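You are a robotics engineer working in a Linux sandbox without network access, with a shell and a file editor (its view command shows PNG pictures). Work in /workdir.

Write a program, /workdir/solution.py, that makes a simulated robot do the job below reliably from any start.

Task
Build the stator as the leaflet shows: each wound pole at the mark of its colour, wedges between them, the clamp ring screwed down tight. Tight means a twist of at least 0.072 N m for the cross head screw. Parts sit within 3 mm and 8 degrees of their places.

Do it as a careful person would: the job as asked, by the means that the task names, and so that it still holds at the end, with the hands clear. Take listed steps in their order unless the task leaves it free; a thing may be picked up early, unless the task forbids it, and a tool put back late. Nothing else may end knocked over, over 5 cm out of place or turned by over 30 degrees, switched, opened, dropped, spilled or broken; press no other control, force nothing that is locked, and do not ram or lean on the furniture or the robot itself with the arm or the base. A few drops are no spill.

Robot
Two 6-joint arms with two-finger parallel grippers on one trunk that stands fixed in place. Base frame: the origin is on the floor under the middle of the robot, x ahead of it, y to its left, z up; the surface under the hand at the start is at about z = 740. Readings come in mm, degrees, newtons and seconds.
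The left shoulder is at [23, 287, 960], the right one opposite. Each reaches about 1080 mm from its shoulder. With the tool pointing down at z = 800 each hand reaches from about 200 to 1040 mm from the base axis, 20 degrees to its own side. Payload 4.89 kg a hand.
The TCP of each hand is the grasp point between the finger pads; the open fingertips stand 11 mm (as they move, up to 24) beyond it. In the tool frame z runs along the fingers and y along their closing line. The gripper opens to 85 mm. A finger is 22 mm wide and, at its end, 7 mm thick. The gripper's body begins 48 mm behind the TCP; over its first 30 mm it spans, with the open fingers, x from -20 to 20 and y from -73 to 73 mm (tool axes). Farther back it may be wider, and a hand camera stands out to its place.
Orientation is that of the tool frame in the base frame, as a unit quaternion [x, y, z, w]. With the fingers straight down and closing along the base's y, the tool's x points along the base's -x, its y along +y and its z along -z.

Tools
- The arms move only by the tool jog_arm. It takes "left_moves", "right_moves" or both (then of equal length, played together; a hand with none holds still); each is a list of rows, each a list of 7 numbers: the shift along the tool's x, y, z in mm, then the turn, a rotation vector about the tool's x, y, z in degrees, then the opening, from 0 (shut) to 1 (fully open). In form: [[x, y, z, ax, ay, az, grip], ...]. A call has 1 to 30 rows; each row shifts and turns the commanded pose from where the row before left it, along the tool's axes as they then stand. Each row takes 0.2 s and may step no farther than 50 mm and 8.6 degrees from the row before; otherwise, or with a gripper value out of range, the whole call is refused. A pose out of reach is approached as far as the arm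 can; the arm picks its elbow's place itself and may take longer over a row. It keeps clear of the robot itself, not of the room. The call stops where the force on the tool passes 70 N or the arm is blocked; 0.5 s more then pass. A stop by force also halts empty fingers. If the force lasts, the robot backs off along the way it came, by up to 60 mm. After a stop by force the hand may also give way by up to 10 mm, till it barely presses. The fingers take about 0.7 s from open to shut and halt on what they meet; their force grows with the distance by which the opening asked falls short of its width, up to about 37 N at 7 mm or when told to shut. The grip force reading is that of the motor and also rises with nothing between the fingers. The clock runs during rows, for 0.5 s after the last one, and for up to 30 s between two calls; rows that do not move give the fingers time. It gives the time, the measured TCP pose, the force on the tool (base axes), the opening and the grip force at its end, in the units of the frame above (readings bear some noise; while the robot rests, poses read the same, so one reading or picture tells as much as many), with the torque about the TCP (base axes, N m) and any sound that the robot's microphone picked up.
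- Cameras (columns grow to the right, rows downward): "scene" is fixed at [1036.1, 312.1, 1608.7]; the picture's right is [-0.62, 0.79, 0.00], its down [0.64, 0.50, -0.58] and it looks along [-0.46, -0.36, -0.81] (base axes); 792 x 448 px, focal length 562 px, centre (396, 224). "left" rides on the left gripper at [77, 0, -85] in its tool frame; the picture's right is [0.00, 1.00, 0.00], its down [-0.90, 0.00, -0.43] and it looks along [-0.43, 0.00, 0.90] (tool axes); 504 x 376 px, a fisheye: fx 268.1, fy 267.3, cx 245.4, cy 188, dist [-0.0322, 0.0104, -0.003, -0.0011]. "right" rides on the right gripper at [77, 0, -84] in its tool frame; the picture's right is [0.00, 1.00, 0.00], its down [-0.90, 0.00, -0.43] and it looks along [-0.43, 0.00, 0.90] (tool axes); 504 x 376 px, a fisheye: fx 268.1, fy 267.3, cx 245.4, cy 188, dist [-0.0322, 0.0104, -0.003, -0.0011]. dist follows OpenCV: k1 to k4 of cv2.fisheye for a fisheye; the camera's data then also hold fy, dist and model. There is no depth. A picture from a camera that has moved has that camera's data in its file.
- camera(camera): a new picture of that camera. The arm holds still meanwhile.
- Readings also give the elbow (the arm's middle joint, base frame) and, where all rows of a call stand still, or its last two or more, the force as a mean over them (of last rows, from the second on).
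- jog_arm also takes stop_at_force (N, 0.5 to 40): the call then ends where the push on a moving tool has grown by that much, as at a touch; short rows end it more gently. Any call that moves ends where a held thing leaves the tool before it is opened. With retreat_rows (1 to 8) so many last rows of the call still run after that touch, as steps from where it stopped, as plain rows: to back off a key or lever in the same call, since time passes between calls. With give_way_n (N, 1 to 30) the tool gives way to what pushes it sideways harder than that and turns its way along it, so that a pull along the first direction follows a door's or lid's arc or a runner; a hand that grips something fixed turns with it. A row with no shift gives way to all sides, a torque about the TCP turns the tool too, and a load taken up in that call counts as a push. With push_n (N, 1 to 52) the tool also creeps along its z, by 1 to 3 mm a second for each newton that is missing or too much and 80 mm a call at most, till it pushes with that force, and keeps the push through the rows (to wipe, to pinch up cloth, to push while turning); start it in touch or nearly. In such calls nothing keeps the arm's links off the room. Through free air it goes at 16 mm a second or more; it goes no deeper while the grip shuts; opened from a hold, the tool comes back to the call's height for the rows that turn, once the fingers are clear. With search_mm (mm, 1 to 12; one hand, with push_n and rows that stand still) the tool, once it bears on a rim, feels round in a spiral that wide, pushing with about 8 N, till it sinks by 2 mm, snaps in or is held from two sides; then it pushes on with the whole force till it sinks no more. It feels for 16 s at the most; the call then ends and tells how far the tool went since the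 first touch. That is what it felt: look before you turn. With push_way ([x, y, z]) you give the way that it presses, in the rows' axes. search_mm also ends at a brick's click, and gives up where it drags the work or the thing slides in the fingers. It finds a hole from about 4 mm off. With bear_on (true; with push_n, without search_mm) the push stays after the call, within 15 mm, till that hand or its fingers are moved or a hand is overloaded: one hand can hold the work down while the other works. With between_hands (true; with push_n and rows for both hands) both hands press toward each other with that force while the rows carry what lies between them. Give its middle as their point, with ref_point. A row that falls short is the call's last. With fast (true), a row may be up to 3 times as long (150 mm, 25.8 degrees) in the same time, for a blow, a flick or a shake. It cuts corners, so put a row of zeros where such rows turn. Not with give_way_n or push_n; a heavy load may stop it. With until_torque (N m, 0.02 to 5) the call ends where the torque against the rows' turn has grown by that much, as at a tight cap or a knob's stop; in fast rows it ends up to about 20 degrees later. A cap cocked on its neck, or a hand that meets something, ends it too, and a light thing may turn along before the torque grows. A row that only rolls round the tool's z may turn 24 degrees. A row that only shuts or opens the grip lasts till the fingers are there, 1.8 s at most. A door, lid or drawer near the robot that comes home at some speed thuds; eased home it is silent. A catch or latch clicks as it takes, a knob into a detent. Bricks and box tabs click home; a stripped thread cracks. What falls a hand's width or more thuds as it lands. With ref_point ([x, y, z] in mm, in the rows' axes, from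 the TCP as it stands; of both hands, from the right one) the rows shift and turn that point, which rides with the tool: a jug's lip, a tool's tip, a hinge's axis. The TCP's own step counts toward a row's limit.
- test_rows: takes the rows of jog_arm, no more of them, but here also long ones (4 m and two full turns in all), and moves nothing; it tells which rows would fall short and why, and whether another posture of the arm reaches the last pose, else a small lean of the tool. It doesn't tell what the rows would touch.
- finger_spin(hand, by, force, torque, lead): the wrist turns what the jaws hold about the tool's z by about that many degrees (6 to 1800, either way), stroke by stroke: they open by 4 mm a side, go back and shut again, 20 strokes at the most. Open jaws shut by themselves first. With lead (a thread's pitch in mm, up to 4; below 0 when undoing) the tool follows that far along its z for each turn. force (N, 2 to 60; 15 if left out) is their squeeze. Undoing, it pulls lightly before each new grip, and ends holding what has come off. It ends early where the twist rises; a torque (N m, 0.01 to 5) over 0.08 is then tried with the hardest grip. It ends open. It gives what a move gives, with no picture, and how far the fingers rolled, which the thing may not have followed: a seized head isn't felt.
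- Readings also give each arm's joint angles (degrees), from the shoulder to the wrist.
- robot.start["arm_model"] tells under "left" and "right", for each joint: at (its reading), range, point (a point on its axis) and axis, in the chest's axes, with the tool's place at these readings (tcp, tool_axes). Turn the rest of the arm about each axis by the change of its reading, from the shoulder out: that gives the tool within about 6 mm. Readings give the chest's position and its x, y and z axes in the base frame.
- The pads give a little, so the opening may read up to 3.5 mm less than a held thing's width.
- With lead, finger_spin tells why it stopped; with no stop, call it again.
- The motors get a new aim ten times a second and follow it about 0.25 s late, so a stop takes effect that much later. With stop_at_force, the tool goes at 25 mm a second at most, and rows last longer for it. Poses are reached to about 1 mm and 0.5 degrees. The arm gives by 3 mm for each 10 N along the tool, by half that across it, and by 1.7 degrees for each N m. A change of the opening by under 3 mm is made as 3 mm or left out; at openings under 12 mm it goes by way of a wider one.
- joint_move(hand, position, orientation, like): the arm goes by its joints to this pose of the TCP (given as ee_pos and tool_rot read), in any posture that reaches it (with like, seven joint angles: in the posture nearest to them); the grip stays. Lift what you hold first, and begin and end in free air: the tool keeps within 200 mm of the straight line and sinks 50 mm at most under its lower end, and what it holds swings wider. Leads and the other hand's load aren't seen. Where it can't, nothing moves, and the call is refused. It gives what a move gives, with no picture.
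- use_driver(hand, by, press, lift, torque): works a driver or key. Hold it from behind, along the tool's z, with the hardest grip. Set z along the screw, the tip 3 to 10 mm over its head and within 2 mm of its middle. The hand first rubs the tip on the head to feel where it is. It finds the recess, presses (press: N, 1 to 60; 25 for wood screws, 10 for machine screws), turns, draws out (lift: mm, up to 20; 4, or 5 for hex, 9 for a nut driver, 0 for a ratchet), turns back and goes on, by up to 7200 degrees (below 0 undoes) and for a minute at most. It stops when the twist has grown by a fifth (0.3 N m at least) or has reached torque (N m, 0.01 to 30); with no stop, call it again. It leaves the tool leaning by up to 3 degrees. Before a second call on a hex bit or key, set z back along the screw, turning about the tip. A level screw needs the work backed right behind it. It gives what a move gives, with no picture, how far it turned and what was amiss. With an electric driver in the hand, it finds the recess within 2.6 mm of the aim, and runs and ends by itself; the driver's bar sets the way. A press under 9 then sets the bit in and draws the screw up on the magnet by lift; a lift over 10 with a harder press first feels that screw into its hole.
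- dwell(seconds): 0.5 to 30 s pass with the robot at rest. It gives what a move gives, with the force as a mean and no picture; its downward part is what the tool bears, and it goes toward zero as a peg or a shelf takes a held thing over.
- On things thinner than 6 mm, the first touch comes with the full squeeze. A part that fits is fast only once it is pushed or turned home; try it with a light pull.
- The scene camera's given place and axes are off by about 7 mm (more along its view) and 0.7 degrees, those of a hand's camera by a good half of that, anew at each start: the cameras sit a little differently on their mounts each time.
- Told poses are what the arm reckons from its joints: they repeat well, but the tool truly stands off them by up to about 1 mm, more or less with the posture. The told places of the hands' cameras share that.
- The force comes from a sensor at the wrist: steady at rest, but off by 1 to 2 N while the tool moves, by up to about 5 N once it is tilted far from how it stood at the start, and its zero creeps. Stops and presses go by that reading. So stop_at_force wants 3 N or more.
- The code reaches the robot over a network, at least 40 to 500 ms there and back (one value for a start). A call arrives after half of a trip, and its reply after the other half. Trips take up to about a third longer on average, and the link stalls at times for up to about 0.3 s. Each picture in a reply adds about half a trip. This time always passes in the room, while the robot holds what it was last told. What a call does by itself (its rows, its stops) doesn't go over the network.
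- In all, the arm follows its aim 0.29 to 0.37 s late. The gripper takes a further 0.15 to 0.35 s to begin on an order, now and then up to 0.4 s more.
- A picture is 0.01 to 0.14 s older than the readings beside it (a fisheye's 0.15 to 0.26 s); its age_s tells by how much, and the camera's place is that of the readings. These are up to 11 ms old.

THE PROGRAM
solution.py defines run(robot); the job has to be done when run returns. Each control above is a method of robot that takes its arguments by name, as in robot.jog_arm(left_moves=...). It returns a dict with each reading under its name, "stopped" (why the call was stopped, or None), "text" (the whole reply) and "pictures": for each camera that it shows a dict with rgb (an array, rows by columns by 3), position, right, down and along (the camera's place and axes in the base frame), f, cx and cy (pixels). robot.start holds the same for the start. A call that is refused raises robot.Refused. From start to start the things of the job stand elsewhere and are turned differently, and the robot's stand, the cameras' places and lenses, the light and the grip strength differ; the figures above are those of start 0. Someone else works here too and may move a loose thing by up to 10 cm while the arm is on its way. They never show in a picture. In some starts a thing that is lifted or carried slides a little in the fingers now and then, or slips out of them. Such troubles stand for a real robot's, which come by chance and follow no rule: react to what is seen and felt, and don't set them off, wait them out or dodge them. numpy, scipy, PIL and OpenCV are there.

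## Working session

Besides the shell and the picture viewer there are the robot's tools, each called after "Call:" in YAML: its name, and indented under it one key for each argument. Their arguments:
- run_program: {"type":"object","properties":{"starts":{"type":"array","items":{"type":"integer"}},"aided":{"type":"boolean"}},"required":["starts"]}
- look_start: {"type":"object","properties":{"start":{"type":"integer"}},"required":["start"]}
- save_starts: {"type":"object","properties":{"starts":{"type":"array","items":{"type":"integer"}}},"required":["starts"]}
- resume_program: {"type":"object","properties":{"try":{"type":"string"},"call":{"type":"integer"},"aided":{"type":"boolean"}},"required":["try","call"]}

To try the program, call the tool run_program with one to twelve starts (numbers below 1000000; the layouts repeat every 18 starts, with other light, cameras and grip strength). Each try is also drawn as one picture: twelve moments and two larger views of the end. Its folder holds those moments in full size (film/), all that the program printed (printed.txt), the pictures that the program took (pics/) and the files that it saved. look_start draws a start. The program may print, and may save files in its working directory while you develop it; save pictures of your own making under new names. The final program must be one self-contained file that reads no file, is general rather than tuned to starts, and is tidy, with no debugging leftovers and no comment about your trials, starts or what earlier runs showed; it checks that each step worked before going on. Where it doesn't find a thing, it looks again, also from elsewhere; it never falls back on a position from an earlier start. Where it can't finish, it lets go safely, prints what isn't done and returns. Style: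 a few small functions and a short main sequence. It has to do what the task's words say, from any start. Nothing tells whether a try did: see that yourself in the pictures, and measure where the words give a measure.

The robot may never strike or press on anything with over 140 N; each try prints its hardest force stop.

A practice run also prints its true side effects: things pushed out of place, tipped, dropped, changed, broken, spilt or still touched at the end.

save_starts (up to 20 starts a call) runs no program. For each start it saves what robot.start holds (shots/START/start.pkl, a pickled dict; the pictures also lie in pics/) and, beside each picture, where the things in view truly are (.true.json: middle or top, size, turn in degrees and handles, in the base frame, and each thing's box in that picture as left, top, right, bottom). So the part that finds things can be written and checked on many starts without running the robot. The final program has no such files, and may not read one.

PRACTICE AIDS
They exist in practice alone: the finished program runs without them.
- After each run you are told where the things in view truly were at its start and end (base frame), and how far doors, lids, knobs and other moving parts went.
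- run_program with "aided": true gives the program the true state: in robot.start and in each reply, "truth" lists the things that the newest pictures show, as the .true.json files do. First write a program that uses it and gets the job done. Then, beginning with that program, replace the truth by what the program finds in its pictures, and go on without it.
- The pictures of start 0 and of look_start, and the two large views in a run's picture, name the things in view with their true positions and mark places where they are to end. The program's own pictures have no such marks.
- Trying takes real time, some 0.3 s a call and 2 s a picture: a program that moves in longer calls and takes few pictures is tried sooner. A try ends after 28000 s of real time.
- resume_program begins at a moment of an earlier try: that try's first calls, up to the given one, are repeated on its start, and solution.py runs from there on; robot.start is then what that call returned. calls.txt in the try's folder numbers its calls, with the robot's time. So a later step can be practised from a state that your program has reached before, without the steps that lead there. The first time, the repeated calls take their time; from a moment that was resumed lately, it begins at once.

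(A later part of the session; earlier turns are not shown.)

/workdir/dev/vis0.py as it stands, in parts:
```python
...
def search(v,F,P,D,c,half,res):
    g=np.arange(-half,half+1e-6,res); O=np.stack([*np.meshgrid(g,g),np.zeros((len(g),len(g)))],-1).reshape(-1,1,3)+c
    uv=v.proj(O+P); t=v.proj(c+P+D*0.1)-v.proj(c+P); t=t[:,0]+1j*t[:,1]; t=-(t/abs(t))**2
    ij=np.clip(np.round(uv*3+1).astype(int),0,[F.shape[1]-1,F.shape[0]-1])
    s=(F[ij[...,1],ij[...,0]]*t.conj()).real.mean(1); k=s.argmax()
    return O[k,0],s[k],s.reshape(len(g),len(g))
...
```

View /tmp/m.png

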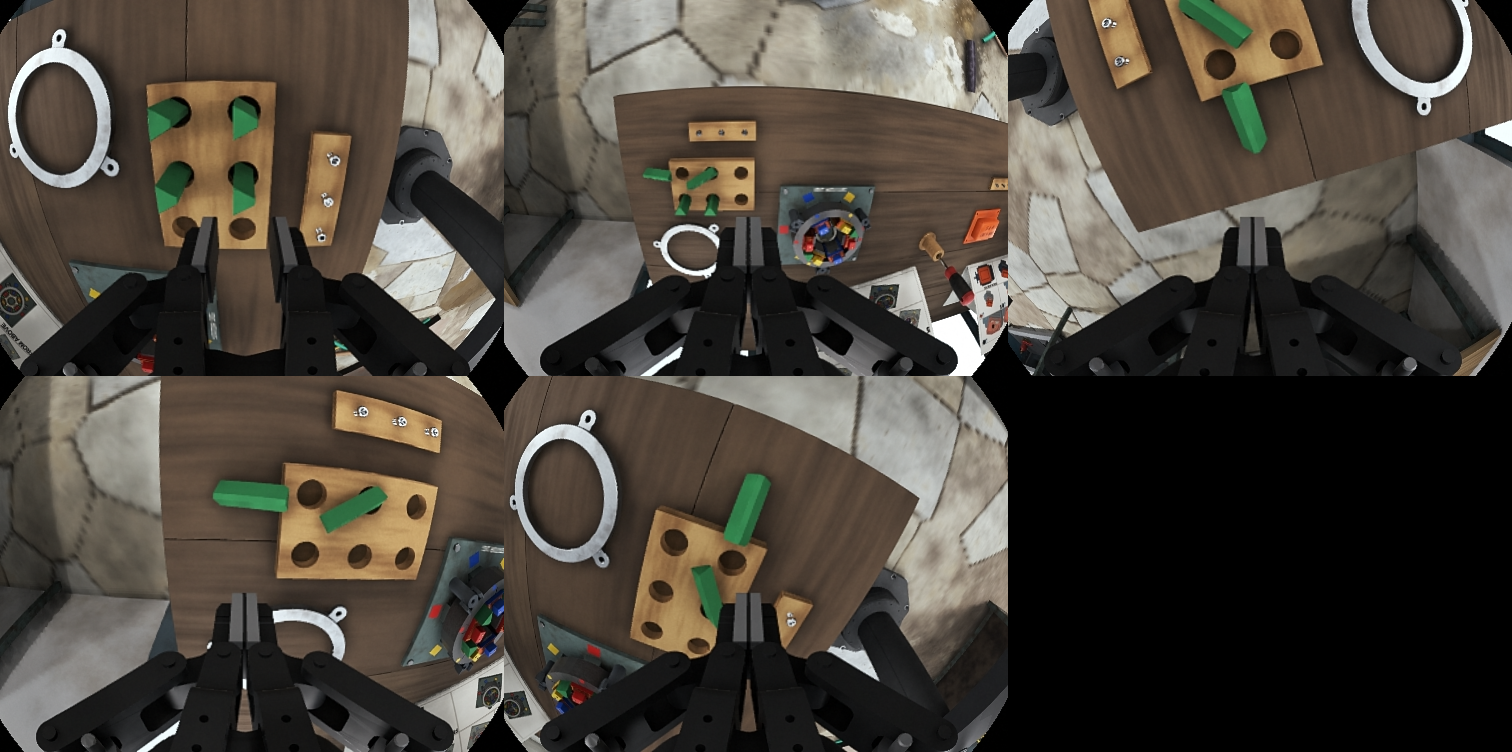

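```bash
cd /workdir; for d in runs/02[4-9]* runs/031* runs/043*; do [ -f $d/log.txt ] || continue; grep -q 'CAL' $d/log.txt || continue; n=$(grep -cE 'SLID|slipped' $d/log.txt); [ $n -gt 0 ] && { echo -n "$(basename $d): "; grep -E 'SLID|slipped' $d/log.txt | python3 -c "
import sys,re
out=[]
for l in sys.stdin:
    t=re.match(r'\[\d+ (\d+)s',l).group(1)
    if 'slipped' in l: out.append(t+' OUT-'+l.split('the ')[1].split(' slipped')[0].split()[-1])
    elif 'w 0.0' not in l:
        m=re.search(r'SLID (.*?) (\w+/\w+) tool \[(.*?)\]',l); out.append(t+' '+m.group(1).split()[-1]+':'+m.group(2).split('/')[0]+'('+m.group(3).replace(' ','')+')')
print('; '.join(out))" | cut -c1-420; }; done; ls -d runs/02[4-9]* runs/031* runs/043* | wc -l
```

```text
026_start2: 
027_start13: 116 OUT-pole; 143 pole:set_in(1.5,-0.7,2.6)
027_start14: 171 OUT-pole; 288 OUT-pole; 446 pole:set_in(2.2,0.1,1.5); 767 ring:set_in(-1.6,-0.3,3.7)
027_start15: 759 pole:bring(1.2,-0.9,-2.2)
027_start6: 502 pole:set_in(-1.4,0.7,3.7)
027_start9: 218 OUT-pole; 370 pole:set_in(-0.1,-0.7,4.4); 724 wedge:set_in(-0.4,-0.8,2.7); 769 wedge:bring(0.2,1.1,2.4); 841 wedge:set_in(0.1,-0.8,2.7)
028_start13: 152 pole:set_in(-0.1,-0.0,2.7); 359 pole:travel(-0.3,0.0,2.5); 508 OUT-pole
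028_start14: 198 OUT-pole; 318 pole:travel(0.5,-0.4,3.1); 484 OUT-pole; 596 pole:travel(-0.3,-0.9,2.7); 844 wedge:travel(0.6,0.0,2.7)
028_start6: 445 pole:lower(1.7,0.1,2.7); 478 OUT-pole; 1123 ring:travel(2.1,-0.2,4.5)
028_start9: 419 pole:travel(1.3,0.8,2.9); 486 OUT-pole; 940 ring:travel(-0.2,-0.3,3.2)
031_start1023: 412 wedge:travel(0.0,0.8,2.7); 594 wedge:lower(-0.6,-0.4,2.8); 710 OUT-screw
043_start2006: 193 pole:travel(-0.1,-0.5,2.9); 512 OUT-wedge
043_start3002: 324 OUT-pole; 690 pole:travel(0.2,0.2,3.8)
043_start3033: 209 OUT-pole; 461 pole:lower(0.6,0.3,2.9); 593 OUT-pole
043_start3034: 104 OUT-disc; 1506 OUT-driver
35
```

```bash
cd /workdir; ls; ls dev dev/src; wc -l dev/src/*; ls runs | tail -20
```

```text
dev
pics
runs
shots
solution.py
start0
dev:
base0.py
base1.py
build.sh
data.py
debug.py
geo.py
inhand.py
lib.py
mont.py
mz.sh
pics.py
runs.py
show.py
src
sub.py
sum.sh
vis0.py

dev/src:
10_geometry.py
20_shapes.py
30_vision.py
40_arm.py
50_kinds.py
60_bench.py
70_build.py
80_screws.py
90_main.py
   73 dev/src/10_geometry.py
  195 dev/src/20_shapes.py
  209 dev/src/30_vision.py
  197 dev/src/40_arm.py
  157 dev/src/50_kinds.py
  252 dev/src/60_bench.py
  163 dev/src/70_build.py
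  160 dev/src/80_screws.py
   36 dev/src/90_main.py
 1442 total
031_start1021
031_start1022
031_start1023
032_start1023
033_start1023
034_start1023
035_start1023
036_start1023
037_start2004
037_start2005
037_start2006
037_start2007
037_start2008
037_start2009
043_start2006
043_start3002
043_start3033
043_start3034
043_start3057
043_start3064
```

```bash
cd /workdir; cat dev/src/10_* dev/src/20_* dev/src/30_*
```

```text
"""Builds the six pole stator in its jig: disc, poles, wedges, clamp ring and screws.

Things are found by fitting models of their edges and colours to the hand cameras'
pictures. Lengths are in mm and angles in degrees; a pose is a 4 x 4 matrix.
"""
from collections import namedtuple
from dataclasses import dataclass
from functools import cached_property, lru_cache
from itertools import islice, product

import cv2
import numpy as np
from numpy.linalg import inv, norm
from scipy.optimize import least_squares
from scipy.spatial.transform import Rotation

TABLE = 740.0
UP = np.array([0.0, 0.0, 1.0])


class Failure(Exception):
    """A step did not work."""


# ------------------------------------------------------------------ poses

def pose(place=(0, 0, 0), yaw=0.0, pitch=0.0, roll=0.0):
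    T = np.eye(4)
    T[:3, :3] = Rotation.from_euler("ZYX", [yaw, pitch, roll], degrees=True).as_matrix()
    T[:3, 3] = place
    return T


def nudges(steps):
    """Poses from rows of a shift and a rotation vector."""
    steps = np.asarray(steps, float)
    T = np.zeros(steps.shape[:-1] + (4, 4)) + np.eye(4)
    T[..., :3, :3] = Rotation.from_rotvec(steps[..., 3:], degrees=True).as_matrix()
    T[..., :3, 3] = steps[..., :3]
    return T


def step_between(A, B):
    """The shift and rotation vector that lead from A to B, in A's axes."""
    D = inv(A) @ B
    return np.r_[D[:3, 3], Rotation.from_matrix(D[:3, :3]).as_rotvec(degrees=True)]


def moved(T, shift):
    return pose(shift) @ T


def place(T):
    return T[:3, 3]


def apply(T, points):
    return np.asarray(points, float) @ np.swapaxes(T[..., :3, :3], -1, -2) + (
        T[..., None, :3, 3] if T.ndim > 2 else T[:3, 3])


def polar(radius, angle, z=0.0):
    return np.array([radius * np.cos(np.radians(angle)), radius * np.sin(np.radians(angle)), z])


def unit(v):
    return v / (norm(v, axis=-1, keepdims=True) + 1e-9)


def gap(a, b):
    """The distance between two points as seen from above."""
    return norm(np.asarray(a)[..., :2] - np.asarray(b)[..., :2], axis=-1)


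# ------------------------------------------------------------------ shapes

WALNUT = np.array([100, 79, 63])  # the table's colour

# Each colour's bounds. Brightness and chroma count against the table's; richness is the chroma against that around.
LIT = (0.18, 99)
COLOURS = {"red": dict(hue=(-10, 14), saturation=(0.48, 9), brightness=LIT),
           "yellow": dict(hue=(39, 65), saturation=(0.45, 9), brightness=LIT),
           "blue": dict(hue=(204, 248), saturation=(0.33, 9), brightness=LIT),
           "green": dict(hue=(105, 165), saturation=(0.3, 9), brightness=LIT),
           "wood": dict(hue=(13, 39), saturation=(0.23, 0.72), brightness=LIT),
           "pine": dict(hue=(20, 58), saturation=(0.25, 0.8), brightness=(1.25, 99), chroma=(1.35, 99)),
           "grey": dict(saturation=(-9, 0.23), brightness=LIT),
           "steel": dict(richness=(-9, 0.62)),
           "dark": dict(saturation=(-9, 0.42), brightness=(-9, 0.75))}
BLUR = dict(hue=6, saturation=0.1, brightness=0.35, chroma=0.6, richness=0.3)  # of those bounds


def circle(radius, centre=(0, 0), sides=24):
    return np.array([polar(radius, a)[:2] + centre[:2] for a in np.arange(sides) * 360 / sides])


def rectangle(x0, x1, half):
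    return np.array([(x0, -half), (x1, -half), (x1, half), (x0, half)], float)


def turned(outline, angle):
    return np.asarray(outline, float) @ pose(yaw=angle)[:2, :2].T


def along(a, b, spacing):
    n = max(1, round(norm(b - a) / spacing))
    return a + np.outer((np.arange(n) + 0.5) / n, b - a)


class Shape:
    """How a thing looks: points on its edges, coloured spots, and boxes that hide them."""

    def __init__(self, spacing):
        self.spacing = spacing
        self.edges = np.zeros((0, 13))  # point, direction, the two faces' normals, smooth
        self.spots = np.zeros((0, 7))  # point, normal, colour
        self.boxes = np.zeros((0, 2, 3))

    def edge(self, a, b, face, other, smooth=False):
        rows = [np.r_[p, unit(b - a), face, other, smooth] for p in along(a, b, self.spacing)]
        self.edges = np.vstack([self.edges, *rows])

    def spot(self, points, normal, colour):
        if colour:
            rows = [np.r_[p, normal, list(COLOURS).index(colour)] for p in points]
            self.spots = np.vstack([self.spots, *rows])
        return self

    def paint(self, outline, z, colour=None):
        """A flat outline that runs anticlockwise round its colour."""
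        corners = np.c_[outline, np.full(len(outline), z)]
        for a, b in zip(corners, np.roll(corners, -1, 0)):
            self.edge(a, b, UP, UP)
            self.spot(along(a, b, 2 * self.spacing) + 2 * np.cross(UP, unit(b - a)), UP, colour)
        return self

    def prism(self, outline, low, high, colour=None, hides=False, taper=1.0, ends=(True, True)):
        """An upright prism whose top is the outline times taper; a clockwise outline makes a hole."""
        feet = np.c_[outline, np.full(len(outline), low)]
        heads = np.c_[np.multiply(outline, taper), np.full(len(outline), high)]
        sides = unit(np.cross(np.roll(feet, -1, 0) - feet, heads - feet))
        for k, side in enumerate(sides):
            after = (k + 1) % len(sides)
            self.edge(feet[k], heads[k], side, sides[k - 1], side @ sides[k - 1] > 0.85)
            for corners, way, sharp in zip((feet, heads), (-UP, UP), ends):
                if sharp is not None:
                    self.edge(corners[k], corners[after], side, way if sharp else side)
                if sharp:
                    self.spot(along(corners[k], corners[after], 2 * self.spacing) - 2 * side, way, colour)
            if high - low > 10:
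                for foot, head in zip(*(along(c[k], c[after], 2 * self.spacing) for c in (feet, heads))):
                    self.spot(along(foot, head, 2 * self.spacing), side, colour)
        if hides:
            self.boxes = np.vstack([self.boxes, [[feet.min(0) + 0.3, heads.max(0) - 0.3]]])
        return self

    @property
    def points(self):
        return np.vstack([self.edges[:, :3], self.spots[:, :3]])

    def middle(self, T):
        """The middle of the shape's axis when its pose is T."""
        return apply(T, (0, 0, (self.edges[:, 2].min() + self.edges[:, 2].max()) / 2))

    def lying(self, roll, pitch=90):
        """Its pose when it lies along the x axis, rolled about its own."""
        T = pose(pitch=pitch) @ pose(yaw=roll)
        return moved(T, (-self.middle(T)[0], 0, -apply(T, self.points)[:, 2].min()))


POLE_ANGLES = {"red": (0, 180), "yellow": (60, 240), "blue": (120, 300)}
LUG_ANGLES, LUG_RADIUS, RIM = (30, 150, 270), 76.0, 48.0


def jig_shape():
    shape = Shape(5).paint(circle(67.1, sides=72), RIM).paint(rectangle(-92, 92, 92), 8)
    slot = [(51, -14.5), (51, -4.5), (58.6, -7.1), (58.6, 7.1), (51, 4.5), (51, 14.5)]
    shape.paint(np.vstack([turned(slot, a) for a in range(0, 360, 60)]), RIM)
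    for colour, angles in POLE_ANGLES.items():
        for a in angles:
            shape.paint(circle(3.8, polar(62.7, a), 10), RIM, colour)
            shape.paint(turned(rectangle(74, 89, 9.2), a), 8, colour)
    for a in LUG_ANGLES:
        shape.paint(circle(8.4, polar(LUG_RADIUS, a), 12), RIM)
        shape.paint(circle(2.3, polar(LUG_RADIUS, a), 8), RIM)
    shape.boxes = np.array([[(-x, -y, 9), (x, y, RIM - 1)] for x, y in ((62, 25), (47, 47), (25, 62))])
    return shape


def disc_shape():
    shape = Shape(6).prism(circle(48.5, sides=48), 0, 2, "grey").prism(circle(20.3), 2, 18, "grey")
    return shape.paint(circle(17), 18)


def pole_shape(colour):
    shape = Shape(3.5).prism(rectangle(-5.6, 5.6, 7.2), 44.5, 57, colour, True)
    shape.prism(rectangle(-9.4, -7.5, 15.6), 2, 43.2, colour).prism(rectangle(7.8, 9.5, 15.6), 2, 43.2, colour)
    for y in (-15.5, 15.5):
        shape.edge(np.array([-7.5, y, 4.2]), np.array([7.8, y, 4.2]), unit(np.array([0, y, 0])), -UP)
    shape.boxes = np.vstack([shape.boxes, [[(-9.1, -15, 5), (9.2, 15, 42.2)]]])
    shape.prism(rectangle(-14.5, -9.4, 11.7), 8, 38, "grey", True)
    return shape.prism([(9.5, -4.4), (17.2, -6.6), (17.2, 6.6), (9.5, 4.4)], 8, 38, "grey", True)


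def wedge_shape():
    outline = np.array([(-6.8, 2.2), (-6.8, -2.2), (7, -10.1), (7, 10.1)])
    shape = Shape(2.5).prism(outline, 4, 55, "green", ends=(None, True))
    return shape.prism(0.8 * outline, 0, 4, taper=1.25, ends=(True, None))


def ring_shape():
    shape = Shape(6).prism(circle(67.3, sides=60), 0, 10, "grey").prism(circle(54, sides=48)[::-1], 0, 10, "grey")
    for a in LUG_ANGLES:
        shape.paint(circle(8.5, polar(LUG_RADIUS, a), 16), 5.5, "grey")
        shape.paint(circle(3.2, polar(LUG_RADIUS, a), 10), 5.5)
    return shape


def screw_shape(bare=False):
    """A screw; only on the bare table does the colour of its sides set it off."""
    shape = Shape(1.5).prism(circle(4.25, sides=16), 13, 17.7, hides=not bare)
    shape.prism(circle(2.4, sides=16), 0.2, 13, ends=(True, None))
    if not bare:
        return shape.spot([(0, 0, 18)], UP, "steel")
    for a in range(0, 360, 30):
        sides = [polar(radius, a, z) for radius, z in ((2, 3), (2, 9), (3.9, 13.6), (3.9, 15.3), (3.9, 17))]
        shape.spot(sides, polar(1, a), "grey").spot([polar(2, a, 17.7)], UP, "grey")
    return shape


def driver_shape():
    shape = Shape(4).prism(circle(2.75, sides=16), 3, 98, ends=(False, None))
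    shape.prism(circle(12.2), 103, 125.7, "red", ends=(False, False))
    shape.prism(circle(12), 125.7, 150, taper=1.3, ends=(None, None))
    shape.prism(circle(15.6), 150, 187.7, taper=1.04, ends=(None, False))
    return shape.prism(circle(16.2), 187.7, 202, "red", taper=0.9, ends=(None, True))


def driver_marks():
    """The driver's shaft and the borders of its colours, which look alike from all sides of its oval handle."""
    shape = Shape(4).prism(circle(2.75, sides=16), 4, 95, ends=(None, None))
    for radius, z, sides, below, above in ((2.75, 3.3, 48, None, "dark"), (2.75, 15.5, 16, "dark", None), (11.7, 103.2, 24, None, "red"),
                                           (11.9, 125.7, 36, "red", "dark"), (16, 187.7, 72, "dark", "red")):
        corners = np.c_[circle(radius, sides=sides), np.full(sides, z)]
        for a, b in zip(corners, np.roll(corners, -1, 0)):
            side = unit((a + b) * (1, 1, 0))
            shape.edge(a, b, side, side)
            shape.spot([a - side - 2 * UP], side, below).spot([a - side + 3 * UP], side, above)
    return shape


def stand_shape():
    shape = Shape(4).prism(circle(17.2), 5.5, 61.3, ends=(None, True)).paint(circle(9.2, sides=16), 61.3)
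    shape.boxes = np.array([[(-14, -14, 6.5), (14, 14, 60)]])
    return shape.paint(circle(26.2, sides=32), 5.5)


def leaflet_shape():
    """The leaflet's face, which leans back from its foot on the x axis."""
    shape, rise, normal = Shape(15), np.array([0, -134.0, 265]), unit(np.array([0, 265.0, 134]))
    left, right = np.array([-210.0, 0, 0]), np.array([210.0, 0, 0])
    for a, b in ((left, right), (left, left + rise), (right, right + rise), (left + rise, right + rise)):
        shape.edge(a, b, normal, normal)
    for foot in along(left, right, 20):
        shape.spot(along(foot, foot + rise, 20), normal, "grey")
        shape.spot([foot + (0, y, 0) for y in (6, 14, 22)], UP, "wood")
    return shape


# ------------------------------------------------------------------ seeing

FULL = 255  # stands for 1 in the maps made from a picture


def finger_length(width):
    """How far the fingertips stand beyond the TCP at this opening."""
    return np.sqrt(57.5 ** 2 - (37 - (85.4 - width) / 2) ** 2) - 33


def hand_boxes(width):
    """The fingers and the gripper's body as boxes in the tool frame."""
    end, half = finger_length(width), width / 2
    finger = [[(-11, half, end - 37), (11, half + 8, end)], [(-11, half, end - 37), (11, half + 13, end - 20)],
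              [(-14, half, -36), (14, half + 22, -14)], [(-18, half, -50), (18, half + 38, -26)]]
    mirrored = [[(a[0], -b[1], a[2]), (b[0], -a[1], b[2])] for a, b in finger]
    return np.array(finger + mirrored + [[(-20, -73, -100), (20, 73, -44)]])


def hidden(points, eye, boxes):
    """Whether a box lies between each point and the eye."""
    ends = (boxes[:, :, None] - points) / (eye - points + 1e-9)
    enter, leave = ends.min(1).max(-1), ends.max(1).min(-1)
    return ((enter < leave) & (leave > 0) & (enter < 1)).any(0)


def edge_field(rgb):
    """Edge directions as doubled angles, their strength scaled by the contrast around."""
    image = cv2.resize(rgb, None, fx=2, fy=2, interpolation=cv2.INTER_CUBIC).astype(np.float32)
    image = cv2.GaussianBlur(image * (100 / np.median(image[:400])), (0, 0), 1.0)
    gx, gy = cv2.Sobel(image, -1, 1, 0), cv2.Sobel(image, -1, 0, 1)
    xx, xy, yy = (gx * gx).sum(2), (gx * gy).sum(2), (gy * gy).sum(2)
    strength = np.sqrt(xx + yy) + 1e-3
    scale = strength * (1.5 * cv2.GaussianBlur(strength, (0, 0), 3) + 30)
    return np.round(np.dstack([(yy - xx) / scale, -2 * xy / scale]) * FULL).astype(np.int16)


def colour_maps(rgb):
    """How well each pixel suits each of the colours."""
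    image = cv2.GaussianBlur(rgb.astype(np.float32), (0, 0), 0.6)
    hue, saturation, value = cv2.split(cv2.cvtColor(image + 1, cv2.COLOR_RGB2HSV))
    chroma, brown = saturation * value, (abs(hue - 25) < 12) & (saturation > 0.25) & (value > 20)
    table = (np.median(value[brown]), np.median(chroma[brown])) if brown.sum() > 500 else (80, 30)
    around = cv2.morphologyEx(chroma, cv2.MORPH_CLOSE, np.ones((21, 21)))
    traits = dict(hue=(hue + 60) % 360 - 60, saturation=saturation, brightness=value / table[0],
                  chroma=chroma / table[1], richness=chroma / (around + 1))
    margins = (np.min([np.minimum(traits[trait] - low, high - traits[trait]) / BLUR[trait]
                       for trait, (low, high) in bounds.items()], 0) for bounds in COLOURS.values())
    return [(np.clip(0.5 + margin, 0, 1) * FULL).astype(np.uint8) for margin in margins]


def sample(image, pixels):
    return cv2.remap(image, pixels.astype(np.float32), None, cv2.INTER_LINEAR) / np.float32(FULL)


class View:
    """A picture from a hand's camera."""

    def __init__(self, picture, arm):
        self.arm, self.tool, self.boxes = arm, arm.pose, hand_boxes(arm.width)
        self.told = pose(picture["position"])
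        axes = np.array([picture["right"], picture["down"], picture["along"]]).T
        self.told[:3, :3] = Rotation.from_matrix(axes).as_matrix()
        self.focal = np.array([picture["f"], picture["fy"]], np.float32)
        self.centre = np.array([picture["cx"], picture["cy"]], np.float32)
        self.bend = np.array([*picture["dist"][::-1], 1], np.float32)
        self.size = np.array(picture["rgb"].shape[1::-1])
        self.rgb, self.field = picture["rgb"], edge_field(picture["rgb"])

    @cached_property
    def colours(self):
        return colour_maps(self.rgb * self.arm.gains)

    @property
    def camera(self):
        return self.told @ self.arm.mount

    def pixels(self, points, T=np.eye(4)):
        q = apply(inv(self.camera) @ T, points).astype(np.float32 if T.ndim > 2 else float)
        off = np.hypot(q[..., 0], q[..., 1]) + 1e-6
        angle = np.arctan2(off, q[..., 2])
        return q[..., :2] * (angle * np.polyval(self.bend, angle ** 2) / off)[..., None] * self.focal + self.centre

    def shows(self, points):
        """Whether the points lie in the picture and clear of the fingers."""
        pixels, to_tool = self.pixels(points), inv(self.tool)
        inside = ((pixels > 3) & (pixels < self.size - 4)).all(-1) & (norm(pixels - self.centre, axis=-1) < 255)
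        return inside & ~hidden(apply(to_tool, points), apply(to_tool, place(self.camera)), self.boxes)

    def scorer(self, shape, T):
        """A function that rates poses near T by the edges and the colours that show here."""
        eye, edges, spots = apply(inv(T), place(self.camera)), shape.edges, shape.spots
        front = [((eye - edges[:, :3]) * edges[:, k:k + 3]).sum(1) > 0 for k in (6, 9)]
        edges = edges[np.where(edges[:, 12], front[0] ^ front[1], front[0] | front[1])]
        spots = spots[(unit(eye - spots[:, :3]) * spots[:, 3:6]).sum(1) > 0.2]
        edges, spots = (rows[~hidden(rows[:, :3], eye, shape.boxes) & self.shows(apply(T, rows[:, :3]))]
                        for rows in (edges, spots))
        run = (self.pixels(edges[:, :3] + edges[:, 3:6], T) - self.pixels(edges[:, :3], T)) @ [1, 1j]
        weight = run ** 2 / (abs(run) + 1e-6)

        def rate(poses):
            sums = np.zeros((len(poses), 4)) + [0, abs(run).sum(), 0, len(spots)]
            if len(edges):
                field = sample(self.field, 2 * self.pixels(edges[:, :3], poses) + 0.5)
                sums[:, 0] = field[..., 0] @ weight.real + field[..., 1] @ weight.imag
            for colour in set(spots[:, 6]):
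                pixels = self.pixels(spots[spots[:, 6] == colour, :3], poses)
                sums[:, 2] += sample(self.colours[int(colour)], pixels).sum(1)
            return sums
        return rate


def white_balance(views):
    """Gains that give the table's top, which fills most of the ground before the robot, its own colour."""
    points = np.array(list(product(range(650, 950, 10), range(-250, 250, 10), [TABLE])))
    colours = np.vstack([view.rgb[tuple(view.pixels(points[view.shows(points)]).astype(int).T[::-1])] for view in views])
    gains = WALNUT / np.median(colours, 0)
    return gains / gains.mean()


def rating(scorers, poses):
    edge, length, colour, count = sum(rate(poses) for rate in scorers).T
    return 0.7 * edge / (length + 20) + 0.3 * colour / (count + 1)


def nudged(T, steps, pivot=None):
    """T shifted along and turned about a pivot's axes; by default the base's axes at T's place."""
    pivot = pose(place(T)) if pivot is None else pivot
    return pivot @ nudges(steps) @ inv(pivot) @ T


def fit(shape, T, views, spans, pivot=None, grain=1.0):
    """The pose within spans (shifts and turns) of T that suits the views best, and its rating.

    What shows is judged anew only in a search of wide turns, so that no pose gains by leaving the picture.
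    """
    def scorers_at(step):
        return narrow or [view.scorer(shape, nudged(T, step, pivot)) for view in views]

    narrow = [view.scorer(shape, T) for view in views if max(spans[3:]) <= 10]
    pivot = pose(shape.middle(T)) if pivot is None else pivot
    points = apply(inv(pivot) @ T, shape.edges[:, :3])
    pixel = grain * min(norm(place(view.camera) - apply(pivot, points.mean(0))) / view.focal[0] for view in views)
    levers = np.radians([np.percentile(norm(np.delete(points, k, 1), axis=1), 80) for k in range(3)])
    step = np.r_[[2 * pixel] * 3, np.minimum(3 * pixel / levers, 15)] * (np.array(spans) > 0)
    grids = [np.arange(-(span // size), span // size + 1) * size if span else [0] for span, size in zip(spans, step)]
    shifts = np.array(list(product(*grids[:3], [0], [0], [0])))
    starts = []
    for turn in product([0], [0], [0], *grids[3:]):
        scores = rating(scorers_at(turn), nudged(T, shifts + turn, pivot))
        starts.append((scores.max(), shifts[scores.argmax()] + turn))
    around = np.array(list(product(*[(0, -size, size) if size else [0] for size in step])))
    results = []
    for _, best in sorted(starts, key=lambda start: -start[0])[:4]:
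        scorers = scorers_at(best)
        for scale in (0.5, 0.5, 0.25, 0.25, 0.12, 0.12, 0.06):
            scores = rating(scorers, nudged(T, best + around * scale, pivot))
            best = best + around[scores.argmax()] * scale
        results.append((nudged(T, best, pivot), scores.max()))
    return max(results, key=lambda result: result[1])


class Chart:
    """The colours that views show over the table, layer by layer, as seen from above."""
    CELL = 4.0

    def __init__(self, views):
        self.views, self.layers = views, {}
        self.grid = np.dstack(np.meshgrid(np.arange(250, 1150, self.CELL), np.arange(-600, 600, self.CELL)))

    def layer(self, height):
        if height not in self.layers:
            points = np.dstack([self.grid, np.full(self.grid.shape[:2], TABLE + height)])
            total, weights = 0, 1e-3
            for view in self.views:
                weight = view.shows(points.reshape(-1, 3)).reshape(points.shape[:2])
                weight = weight * (400 / norm(points - place(view.camera), axis=-1)) ** 2
                pixels = view.pixels(points)
                total += np.array([sample(colour, pixels) for colour in view.colours]) * weight
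                weights += weight
            self.layers[height] = dict(zip(COLOURS, np.float32(total / weights)))
        return self.layers[height]

    def share(self, colour, height, inner, outer):
        """The share of a colour in a ring round each cell; after "no" or "all", how well that word holds."""
        span = np.arange(-(outer // self.CELL), outer // self.CELL + 1) * self.CELL
        radius = np.hypot(*np.meshgrid(span, span))
        ring = ((radius >= inner) & (radius <= outer)).astype(float)
        share = cv2.filter2D(self.layer(height)[colour.split()[-1]], -1, ring / ring.sum())
        return np.clip({"no": 1 - 3 * share, "all": 3 * share - 1.35}.get(colour.split()[0], share), 0, 1)

    def is_bare(self, spot, radius):
        """Whether only the table's top shows round a spot."""
        near = gap(self.grid, spot) < radius
        return near.any() and self.layer(0)["wood"][near].mean() > 0.88

    def peaks(self, signs, count, apart, jig=None):
        """The places where all the signs of a thing come together best, and how well; given the jig, round that."""
        votes, found = np.prod([self.share(*sign) for sign in signs], 0), []
        if jig is not None:
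            offsets = (self.grid - jig[:2, 3]) @ jig[:2, :2]
            votes[(abs(offsets).max(-1) < 92) | (norm(offsets, axis=-1) > 460)] = 0
        votes /= votes.max() + 1e-9
        while len(found) < count and votes.max() > 0.08:
            point = np.r_[self.grid.reshape(-1, 2)[votes.argmax()], TABLE]
            found.append((point, votes.max()))
            votes[gap(self.grid, point) < apart] = 0
        return found
```

```bash
cd /workdir; cat dev/src/40_* dev/src/50_*
```

```text
# ------------------------------------------------------------------ arms

def pointing(yaw, tilt=0.0):
    """The tool at the origin, pointing down but for a tilt about its closing line."""
    return pose(yaw=yaw, pitch=180 - tilt)


def backed(T, distance):
    return T @ pose((0, 0, -distance))


def box_points(boxes, spacing):
    grids = [[np.linspace(a, b, int(np.ceil((b - a) / spacing)) + 1) for a, b in zip(*box)] for box in boxes]
    return np.array([point for grid in grids for point in product(*grid)])


BODY = box_points([[(-20, -73, -100), (20, 73, -48)], [(68, -14, -112), (96, 14, -84)],
                   [(-57, -20, -120), (-28, 20, -82)], [(-38, -38, -190), (38, 38, -98)]], 20)
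BALL = np.array([polar(np.cos(dip), a, -np.sin(dip)) for dip in (0, 0.5, 1.0, 1.5) for a in range(0, 360, 30)])


@lru_cache(None)
def hand_points(width):
    return np.vstack([box_points(hand_boxes(width)[:-1], 9), BODY])


class Relief:
    """How high things stand over the table, each grown by its margin."""
    CELL = 2.0

    def __init__(self, things):
        self.heights = np.full((700, 800), TABLE, np.float32)
        for margin in {thing.kind.margin for thing in things}:
            points = np.vstack([apply(t.pose, t.kind.shape.points) for t in things if t.kind.margin == margin])
            layer, size = np.zeros_like(self.heights), int(2 * margin / self.CELL) + 1
            np.maximum.at(layer, self.cells(points), points[:, 2])
            layer = cv2.dilate(layer, cv2.getStructuringElement(cv2.MORPH_ELLIPSE, (size, size)))
            self.heights = np.maximum(self.heights, layer + max(0, margin - 4))

    def cells(self, points):
        cells = np.round((points[:, :2] + (0, 800)) / self.CELL).astype(int)
        return tuple(np.clip(cells, 0, np.subtract(self.heights.shape, 1)).T)

    def clearance(self, points):
        return (points[:, 2] - self.heights[self.cells(points)]).min()


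class Arm:
    """One arm. Its posture is: swing, radius, TCP height, and the wrist's pitch, side tilt and roll."""

    def __init__(self, robot, name):
        self.robot, self.name, self.reading = robot, name, robot.start
        self.side = 1 if name == "right" else -1
        self.base = np.array([60, -420.0 * self.side, 960])
        self.mount = np.eye(4)  # where the camera truly sits, from where it is told to
        self.gains = np.ones(3)  # that undo the camera's colour cast
        self.opening = 85.0
        self.thing, self.held = None, None  # what it holds, and that thing's pose in the tool frame

    def read(self, name):
        return np.array(self.reading[f"{self.name}_{name}"], float)

    @property
    def pose(self):
        T = pose(self.read("ee_pos"))
        T[:3, :3] = Rotation.from_quat(self.read("tool_rot")).as_matrix()
        return T

    @property
    def width(self):
        return float(self.read("gripper_width"))

    def posture(self, T):
        """The postures for tool poses, and how far each stretches the arm."""
        wrist = T[..., :3, 3] - 242 * T[..., :3, 2] - self.base
        out = np.maximum(norm(wrist[..., :2], axis=-1), 134)
        swing = np.arctan2(wrist[..., 1], wrist[..., 0]) - np.arcsin(self.side * 133.5 / out)
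        ahead, left = ((np.cos(a)[..., None] * T[..., 0, :3] + np.sin(a)[..., None] * T[..., 1, :3])
                       for a in (swing, swing + np.pi / 2))
        pitch = np.arctan2(-ahead[..., 2], -T[..., 2, 2])
        radius = np.sqrt(out ** 2 - 133.5 ** 2) - 100 * np.cos(pitch)
        angles = np.degrees([swing, pitch, np.arcsin(left[..., 2]), np.arctan2(-left[..., 0], left[..., 1])])
        posture = np.stack([angles[0], radius, T[..., 2, 3], *angles[1:]], -1)
        return posture, np.hypot(radius, wrist[..., 2] + 100 * np.sin(pitch))

    def tool_at(self, posture):
        swing, radius, height, pitch, tilt, roll = posture
        T = pose(yaw=swing) @ pose((radius + 100 * np.cos(np.radians(pitch)), self.side * 133.5, 0), 0, pitch, tilt)
        T = moved(T @ pose(yaw=roll) @ pointing(0) @ pose((0, 0, 242)), self.base)
        T[2, 3] = height
        return T

    def reaches(self, T, spare=0):
        posture, stretch = self.posture(T)
        return (stretch < 808 - spare) & (posture[..., 1] > 130) & (abs(posture[..., 5]) < 171 - spare) & (
            T[..., 2, 2] < -0.55)

    def points(self, T, width):
        """Points on the hand, the wrist and the forearm."""
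        (swing, radius, _, pitch, _, _), stretch = self.posture(T)
        wrist = place(backed(T, 242))
        knuckle = wrist - 100 * pose(yaw=swing, pitch=pitch)[:3, 0]
        forearm = self.base + polar(radius, swing, knuckle[2] - self.base[2])
        rise = np.arccos(min(1, (stretch ** 2 - 26800) / (784 * stretch))) - np.arctan2(knuckle[2] - self.base[2], radius)
        to_elbow = polar(-np.cos(rise), swing, np.sin(rise))
        balls = [wrist, knuckle, (knuckle + forearm) / 2, forearm, forearm + 70 * to_elbow, forearm + 140 * to_elbow]
        return np.vstack([apply(T, hand_points(round(width)))] + [centre + 48 * BALL for centre in balls])

    def clearance(self, T, relief, width):
        return relief.clearance(self.points(T, width))

    def sweep(self, a, b):
        """Tool poses from posture a to posture b, each within a row's step of the one before."""
        count = 1
        while norm(b - a) > 0.01:
            poses = [self.tool_at(a + (b - a) * k / count) for k in range(count + 1)]
            steps = np.array([step_between(A, B) for A, B in zip(poses, poses[1:])])
            excess = max(norm(steps[:, :3], axis=1).max() / 42, norm(steps[:, 3:], axis=1).max() / 8)
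            if excess <= 1:
                return poses[1:]
            count = int(count * excess) + 1
        return []

    def route(self, goal, relief):
        """Legs that lead up, over and down to the goal, clear of all things."""
        def clearance(T):
            return relief.clearance(np.vstack([self.points(T, self.width), apply(T, load)]))

        load = apply(self.held, self.thing.kind.shape.points) if self.thing else np.zeros((0, 3))
        start, end = (self.posture(T)[0] for T in (self.pose, goal))
        needs = [min(clearance(self.pose), 8) - 1, 8, min(clearance(goal), 8) - 1]
        low, high = sorted((start[2], end[2]))
        for rise, pull in sorted(product((0, 25, 60, 110, 170, 230, 290), (0, 40, 100, 180, 260)), key=sum):
            height, radius = max(low + rise, min(high, 930)), max(start[1], end[1]) - pull
            stops = [start, *(np.r_[p[0], min(p[1], radius), max(p[2], height), p[3:]] for p in (start, end)), end]
            legs = [self.sweep(a, b) for a, b in zip(stops, stops[1:])]
            if all(self.reaches(T, -4) and clearance(T) >= need for leg, need in zip(legs, needs) for T in leg):
                return legs
        raise Failure(f"the {self.name} arm has no clear way")

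    def jog(self, rows, **options):
        try:
            self.reading = self.robot.jog_arm(**{f"{self.name}_moves": rows}, **options)
        except self.robot.Refused as refusal:
            raise Failure(f"a move was refused: {refusal}") from refusal
        if self.thing and (self.width < 3 or "left the tool" in (self.reading["stopped"] or "")):
            thing, self.thing = self.thing, None
            raise Failure(f"the {thing.kind.name} slipped out of the fingers")
        return bool(self.reading["stopped"])

    def play(self, poses, step=45.0, **options):
        """Takes the tool straight from pose to pose; tells whether something stopped it."""
        rows = []
        for A, B in zip([self.pose, *poses], poses):
            way = step_between(A, B)
            count = int(max(norm(way[:3]) / step, norm(way[3:]) / 8.4)) + 1
            stops = nudges(np.outer(np.linspace(0, 1, count + 1), way))
            rows += [[*step_between(a, b).tolist(), self.opening / 85] for a, b in zip(stops, stops[1:])]
        for first in range(0, len(rows), 30):
            if self.jog(rows[first:first + 30], **options):
                return True
        return False

    def line(self, goal, step=25.0, **options):
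        return self.play([goal], step, **options)

    def settle(self, goal):
        """Goes straight to a near pose, and again while the reading is off."""
        for _ in range(3):
            miss = step_between(self.pose, goal)
            if gap(place(self.pose), place(goal)) > 0.6 or norm(miss[:3]) > 1.2 or norm(miss[3:]) > 0.6:
                self.line(goal)

    def travel(self, goal, relief):
        for leg in self.route(goal, relief):
            if self.play(leg):
                raise Failure(f"the {self.name} arm was stopped on its way")

    def lower(self, depth, step=2.0, force=4):
        """Goes down by depth at most; tells whether it touched something."""
        return self.line(moved(self.pose, -depth * UP), step, stop_at_force=force)

    def feel_down(self):
        """Feels round for the opening that the held thing has missed, and pushes it down that."""
        self.jog([[0.0] * 7] * 3, push_n=10, search_mm=3, push_way=(-self.pose[2, :3]).tolist())

    def fingers(self, opening):
        if opening:
            self.thing = None
        if opening != self.opening:
            self.opening = float(opening)
            self.play([self.pose])

    def look(self):
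        return View(self.robot.camera(camera=self.name)["pictures"][self.name], self)


# ------------------------------------------------------------------ the parts

# the tool's pose on a part before the fingers shut and after, when they have turned it square
Grasp = namedtuple("Grasp", "before after width cost")


def pinches(spots, lowest, width, half_length, cost=0.0, tilts=(0, 15, 30, 45)):
    """Grasps at (point, yaw) spots, with the pads' lowest corner at a height in the part's frame.

    A tilt that puts the camera over a narrow part hides its sides, and so costs more.
    """
    grasps = []
    for (point, yaw), tilt, sign in product(spots, tilts, (1, -1)):
        if tilt or sign > 0:
            lead = sign * min(11, half_length + 1) * (1 - tilt / 60) if tilt else 11
            T = moved(pointing(yaw, sign * tilt), np.r_[point[:2], lowest] - polar(lead, yaw))
            T = T @ pose((-11 * sign, 0, -finger_length(width)))
            grasps.append(Grasp(T, T, width, cost + tilt + (40 if sign < 0 and half_length < 10 else 0)))
    return grasps


def pinches_lying(shape, rest, height, lowest):
    """Grasps from above on a part that lies: across it at a height on its axis, and end to end."""
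    points = apply(rest, shape.points)
    middle, (length, width, _) = (points.min(0) + points.max(0)) / 2, np.ptp(points, axis=0)
    across = (apply(rest, height * UP)[0], middle[1])
    grasps = pinches([(across, yaw) for yaw in (0, 180)], lowest, width, length / 3, 60)
    grasps += pinches([(middle, yaw) for yaw in (90, 270)], lowest, length, width / 3, 75)
    return [grasp._replace(before=inv(rest) @ grasp.before, after=inv(rest) @ grasp.after) for grasp in grasps]


def round_about(step, radius=0.0, first=0):
    return [(polar(radius, a), a + quarter) for a in range(first, first + 360, step) for quarter in (90, 270)[:1 + (radius > 0)]]


@dataclass(frozen=True)
class Descent:
    """Heights over a thing's place as it is put there."""
    entry: float  # where the hand stops to look
    bite: float  # where the thing may first meet something
    caught: float  # below which it is guided, and falls home if let go
    drop: float = 0.0  # where it is let go
    feels: int = 0  # at how many ledges the arm may feel round for the way in


@dataclass(eq=False)
class Kind:
    """A kind of thing: how it is found, held and put in."""
    name: str
    shape: Shape
    signs: list = ()  # colour, height, inner and outer radius of what marks it from above
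    strays: list = ()  # and once it has fallen, where those would fail
    count: int = 1
    faint: float = 0.0  # the least rating of a sighting from afar
    sure: float = 0.0  # the least rating of a sighting from close by
    turn: float = 0.0  # how far its yaw must be searched
    stands: float = 0.0  # its height over the table where it waits
    margin: float = 4.0  # how wide a berth the hand gives it
    grasps: list = ()
    play: float = 16.0  # how much wider than it the fingers open to take it
    slack: float = 8.0  # and to let it go
    descent: Descent = None  # into its seat
    tops: list = ()  # points on its top, to press it home by
    rests: list = ()  # how it may lie once it has fallen over
    slides: tuple = ((0, 0, 7, 0, 5, 0), (4, 0, 7, 0, 5, 0))  # how it may slide and turn between the pads


def pole_kind(colour):
    shape, tilts = pole_shape(colour), (0, 15, 30, 45, 55)
    square = pinches(round_about(180), 46, 12, 8, 0, tilts) + pinches(round_about(180, first=90), 46, 15, 6, 12, tilts)
    askew = [grasp._replace(before=pose(yaw=angle) @ grasp.after, cost=grasp.cost + 40 + abs(angle))
             for grasp in square if grasp.cost >= 30 for angle in (10, -10, 20, -20, 30, -30)]
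    rests = [shape.lying(roll) for roll in (0, 40, -40, 90, -90, 127, -127, 180)]
    grasps = square + askew + [grasp for rest in rests for grasp in pinches_lying(shape, rest, 23.5, 4)]
    signs = [(colour, 50, 0, 10), (colour, 25, 0, 16), ("no " + colour, 40, 34, 44), ("wood", 10, 34, 44)]
    return Kind(colour + " pole", shape, signs, count=2, faint=0.15, sure=0.36, turn=180, grasps=grasps,
                descent=Descent(70, 40, 18, feels=2), tops=[(0, 0, 57)], rests=rests)


def wedge_kind():
    shape, signs = wedge_shape(), [("green", 55, 0, 6), ("green", 35, 0, 6)]
    rests = [shape.lying(roll) for roll in (0, 120, -120)]
    grasps = pinches(round_about(180), 43, 14, 8) + [grasp for rest in rests for grasp in pinches_lying(shape, rest, 35, 2)]
    return Kind("wedge", shape, signs, [("green", 8, 0, 14)], count=6, faint=0.27, sure=0.42, turn=180, stands=4,
                grasps=grasps, play=12, slack=5, descent=Descent(70, 52, 26, 17), tops=[(2, 0, 55)], rests=rests)


def screw_kind():
    shape, signs = screw_shape(), [("steel", 15, 0, 4), ("pine", 9, 8, 14), ("no steel", 9, 9, 15), ("no green", 20, 0, 20)]
    rest, strays = shape.lying(0, 80), [("grey", 6, 0, 5), ("all wood", 2, 12, 20), ("all wood", 2, 20, 28), ("no grey", 2, 14, 24)]
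    grasps = pinches(round_about(30), 13.7, 8.5, 4, tilts=(0, 15, 23, 30)) + pinches_lying(shape, rest, 15.3, 2)
    return Kind("screw", shape, signs, strays, count=3, faint=0.13, sure=0.25, stands=4, grasps=grasps, play=12, slack=6,
                descent=Descent(34, 14, 4), tops=[(0, 0, 18)], rests=[rest], slides=())


def driver_kind():
    """The driver is held aslant to work with it, and squarely only to turn it where it lies."""
    shape = driver_shape()
    holds = [moved(pointing(yaw, 43), 170 * UP) for yaw in range(0, 360, 10)]
    holds += [moved(pointing(0, 90), 155 * UP) @ pose(yaw=yaw) for yaw in (0, 180)]
    signs = [("red", 200, 0, 12), ("pine", 55, 8, 16), ("red", 105, 0, 8)]
    strays = [("red", 14, 0, 8), ("no red", 14, 24, 32), ("dark", 14, 16, 44)]
    return Kind("driver", shape, signs, strays, faint=0.25, sure=0.3, stands=6, margin=14, play=28, slack=28,
                grasps=[Grasp(backed(T, 12), backed(T, 12), 32, 0) for T in holds], descent=Descent(85, 55, 12),
                rests=[shape.lying(0)], slides=[(6, 0, 12, 1, 10, 0)])


JIG = Kind("jig", jig_shape(), [("grey", RIM, 52, 66)] + [(colour, 8, 72, 92) for colour in POLE_ANGLES], sure=0.4)
LEAFLET = Kind("leaflet", leaflet_shape(), margin=16)
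POLES = {colour: pole_kind(colour) for colour in POLE_ANGLES}
DISC = Kind("disc", disc_shape(), [("grey", 2, 24, 44), ("grey", 2, 44, 48), ("wood", 2, 54, 64)], faint=0.52, sure=0.5,
            grasps=pinches(round_about(30), 5, 40.6, 10, tilts=(0, 10, 20, 30)), slack=9, descent=Descent(58, 46, 10, 5),
            tops=[polar(18.6, a, 18) for a in range(0, 360, 30)])
RING = Kind("clamp ring", ring_shape(), [("grey", 10, 55, 65), ("wood", 5, 0, 44), ("wood", 5, 72, 82)], faint=0.5, sure=0.5,
            turn=60, grasps=pinches(round_about(120, 59.5, 90), 3, 13.5, 10, tilts=(0, 10, 20)),
            descent=Descent(40, 24, 17.5, 15), tops=[polar(65, a, 10) for a in (90, 210, 330)])
WEDGE, SCREW, DRIVER = wedge_kind(), screw_kind(), driver_kind()
DRIVER_MARKS, FALLEN_SCREW = driver_marks(), screw_shape(bare=True)
STAND = Kind("driver's stand", stand_shape(), sure=0.28)
HOLDERS = {kind: Kind("holder", Shape(4).prism(rectangle(-half, half, half), 0, height, "pine"))
           for kind, half, height in ((WEDGE, 25, 25), (SCREW, 18, 9))}  # as much of one as goes with each part
PARTS = (DISC, *POLES.values(), WEDGE, RING, SCREW)
SET_DOWN = Descent(30, 16, 4)  # onto the table or into a holder


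@dataclass(eq=False)
class Thing:
    kind: Kind
    pose: np.ndarray

    @property
    def lies(self):
        return self.pose[2, 2] < 0.9

    @property
    def fell(self):
        """Whether it lies, or stands on the table rather than in its holder."""
        return self.lies or self.pose[2, 3] < TABLE + self.kind.stands - 2

    @property
    def middle(self):
        return self.kind.shape.middle(self.pose)


def steps():
    """The leaflet's steps: each a kind of part and its seats in the jig, with a seat's like poses."""
    def seat(radius, angle, height, turn=360):
        return [pose(polar(radius, angle, height), angle + yaw) for yaw in range(0, 360, turn)]

    yield DISC, [seat(0, 0, 8, 30)]
    for colour, angles in POLE_ANGLES.items():
        yield POLES[colour], [seat(41.1, a, 10) for a in angles]
    yield WEDGE, [seat(44, a, 10) for a in range(30, 360, 60)]
    yield RING, [seat(0, 0, RIM, 120)]
    yield SCREW, [seat(LUG_RADIUS, a, 45, 30) for a in LUG_ANGLES]
```

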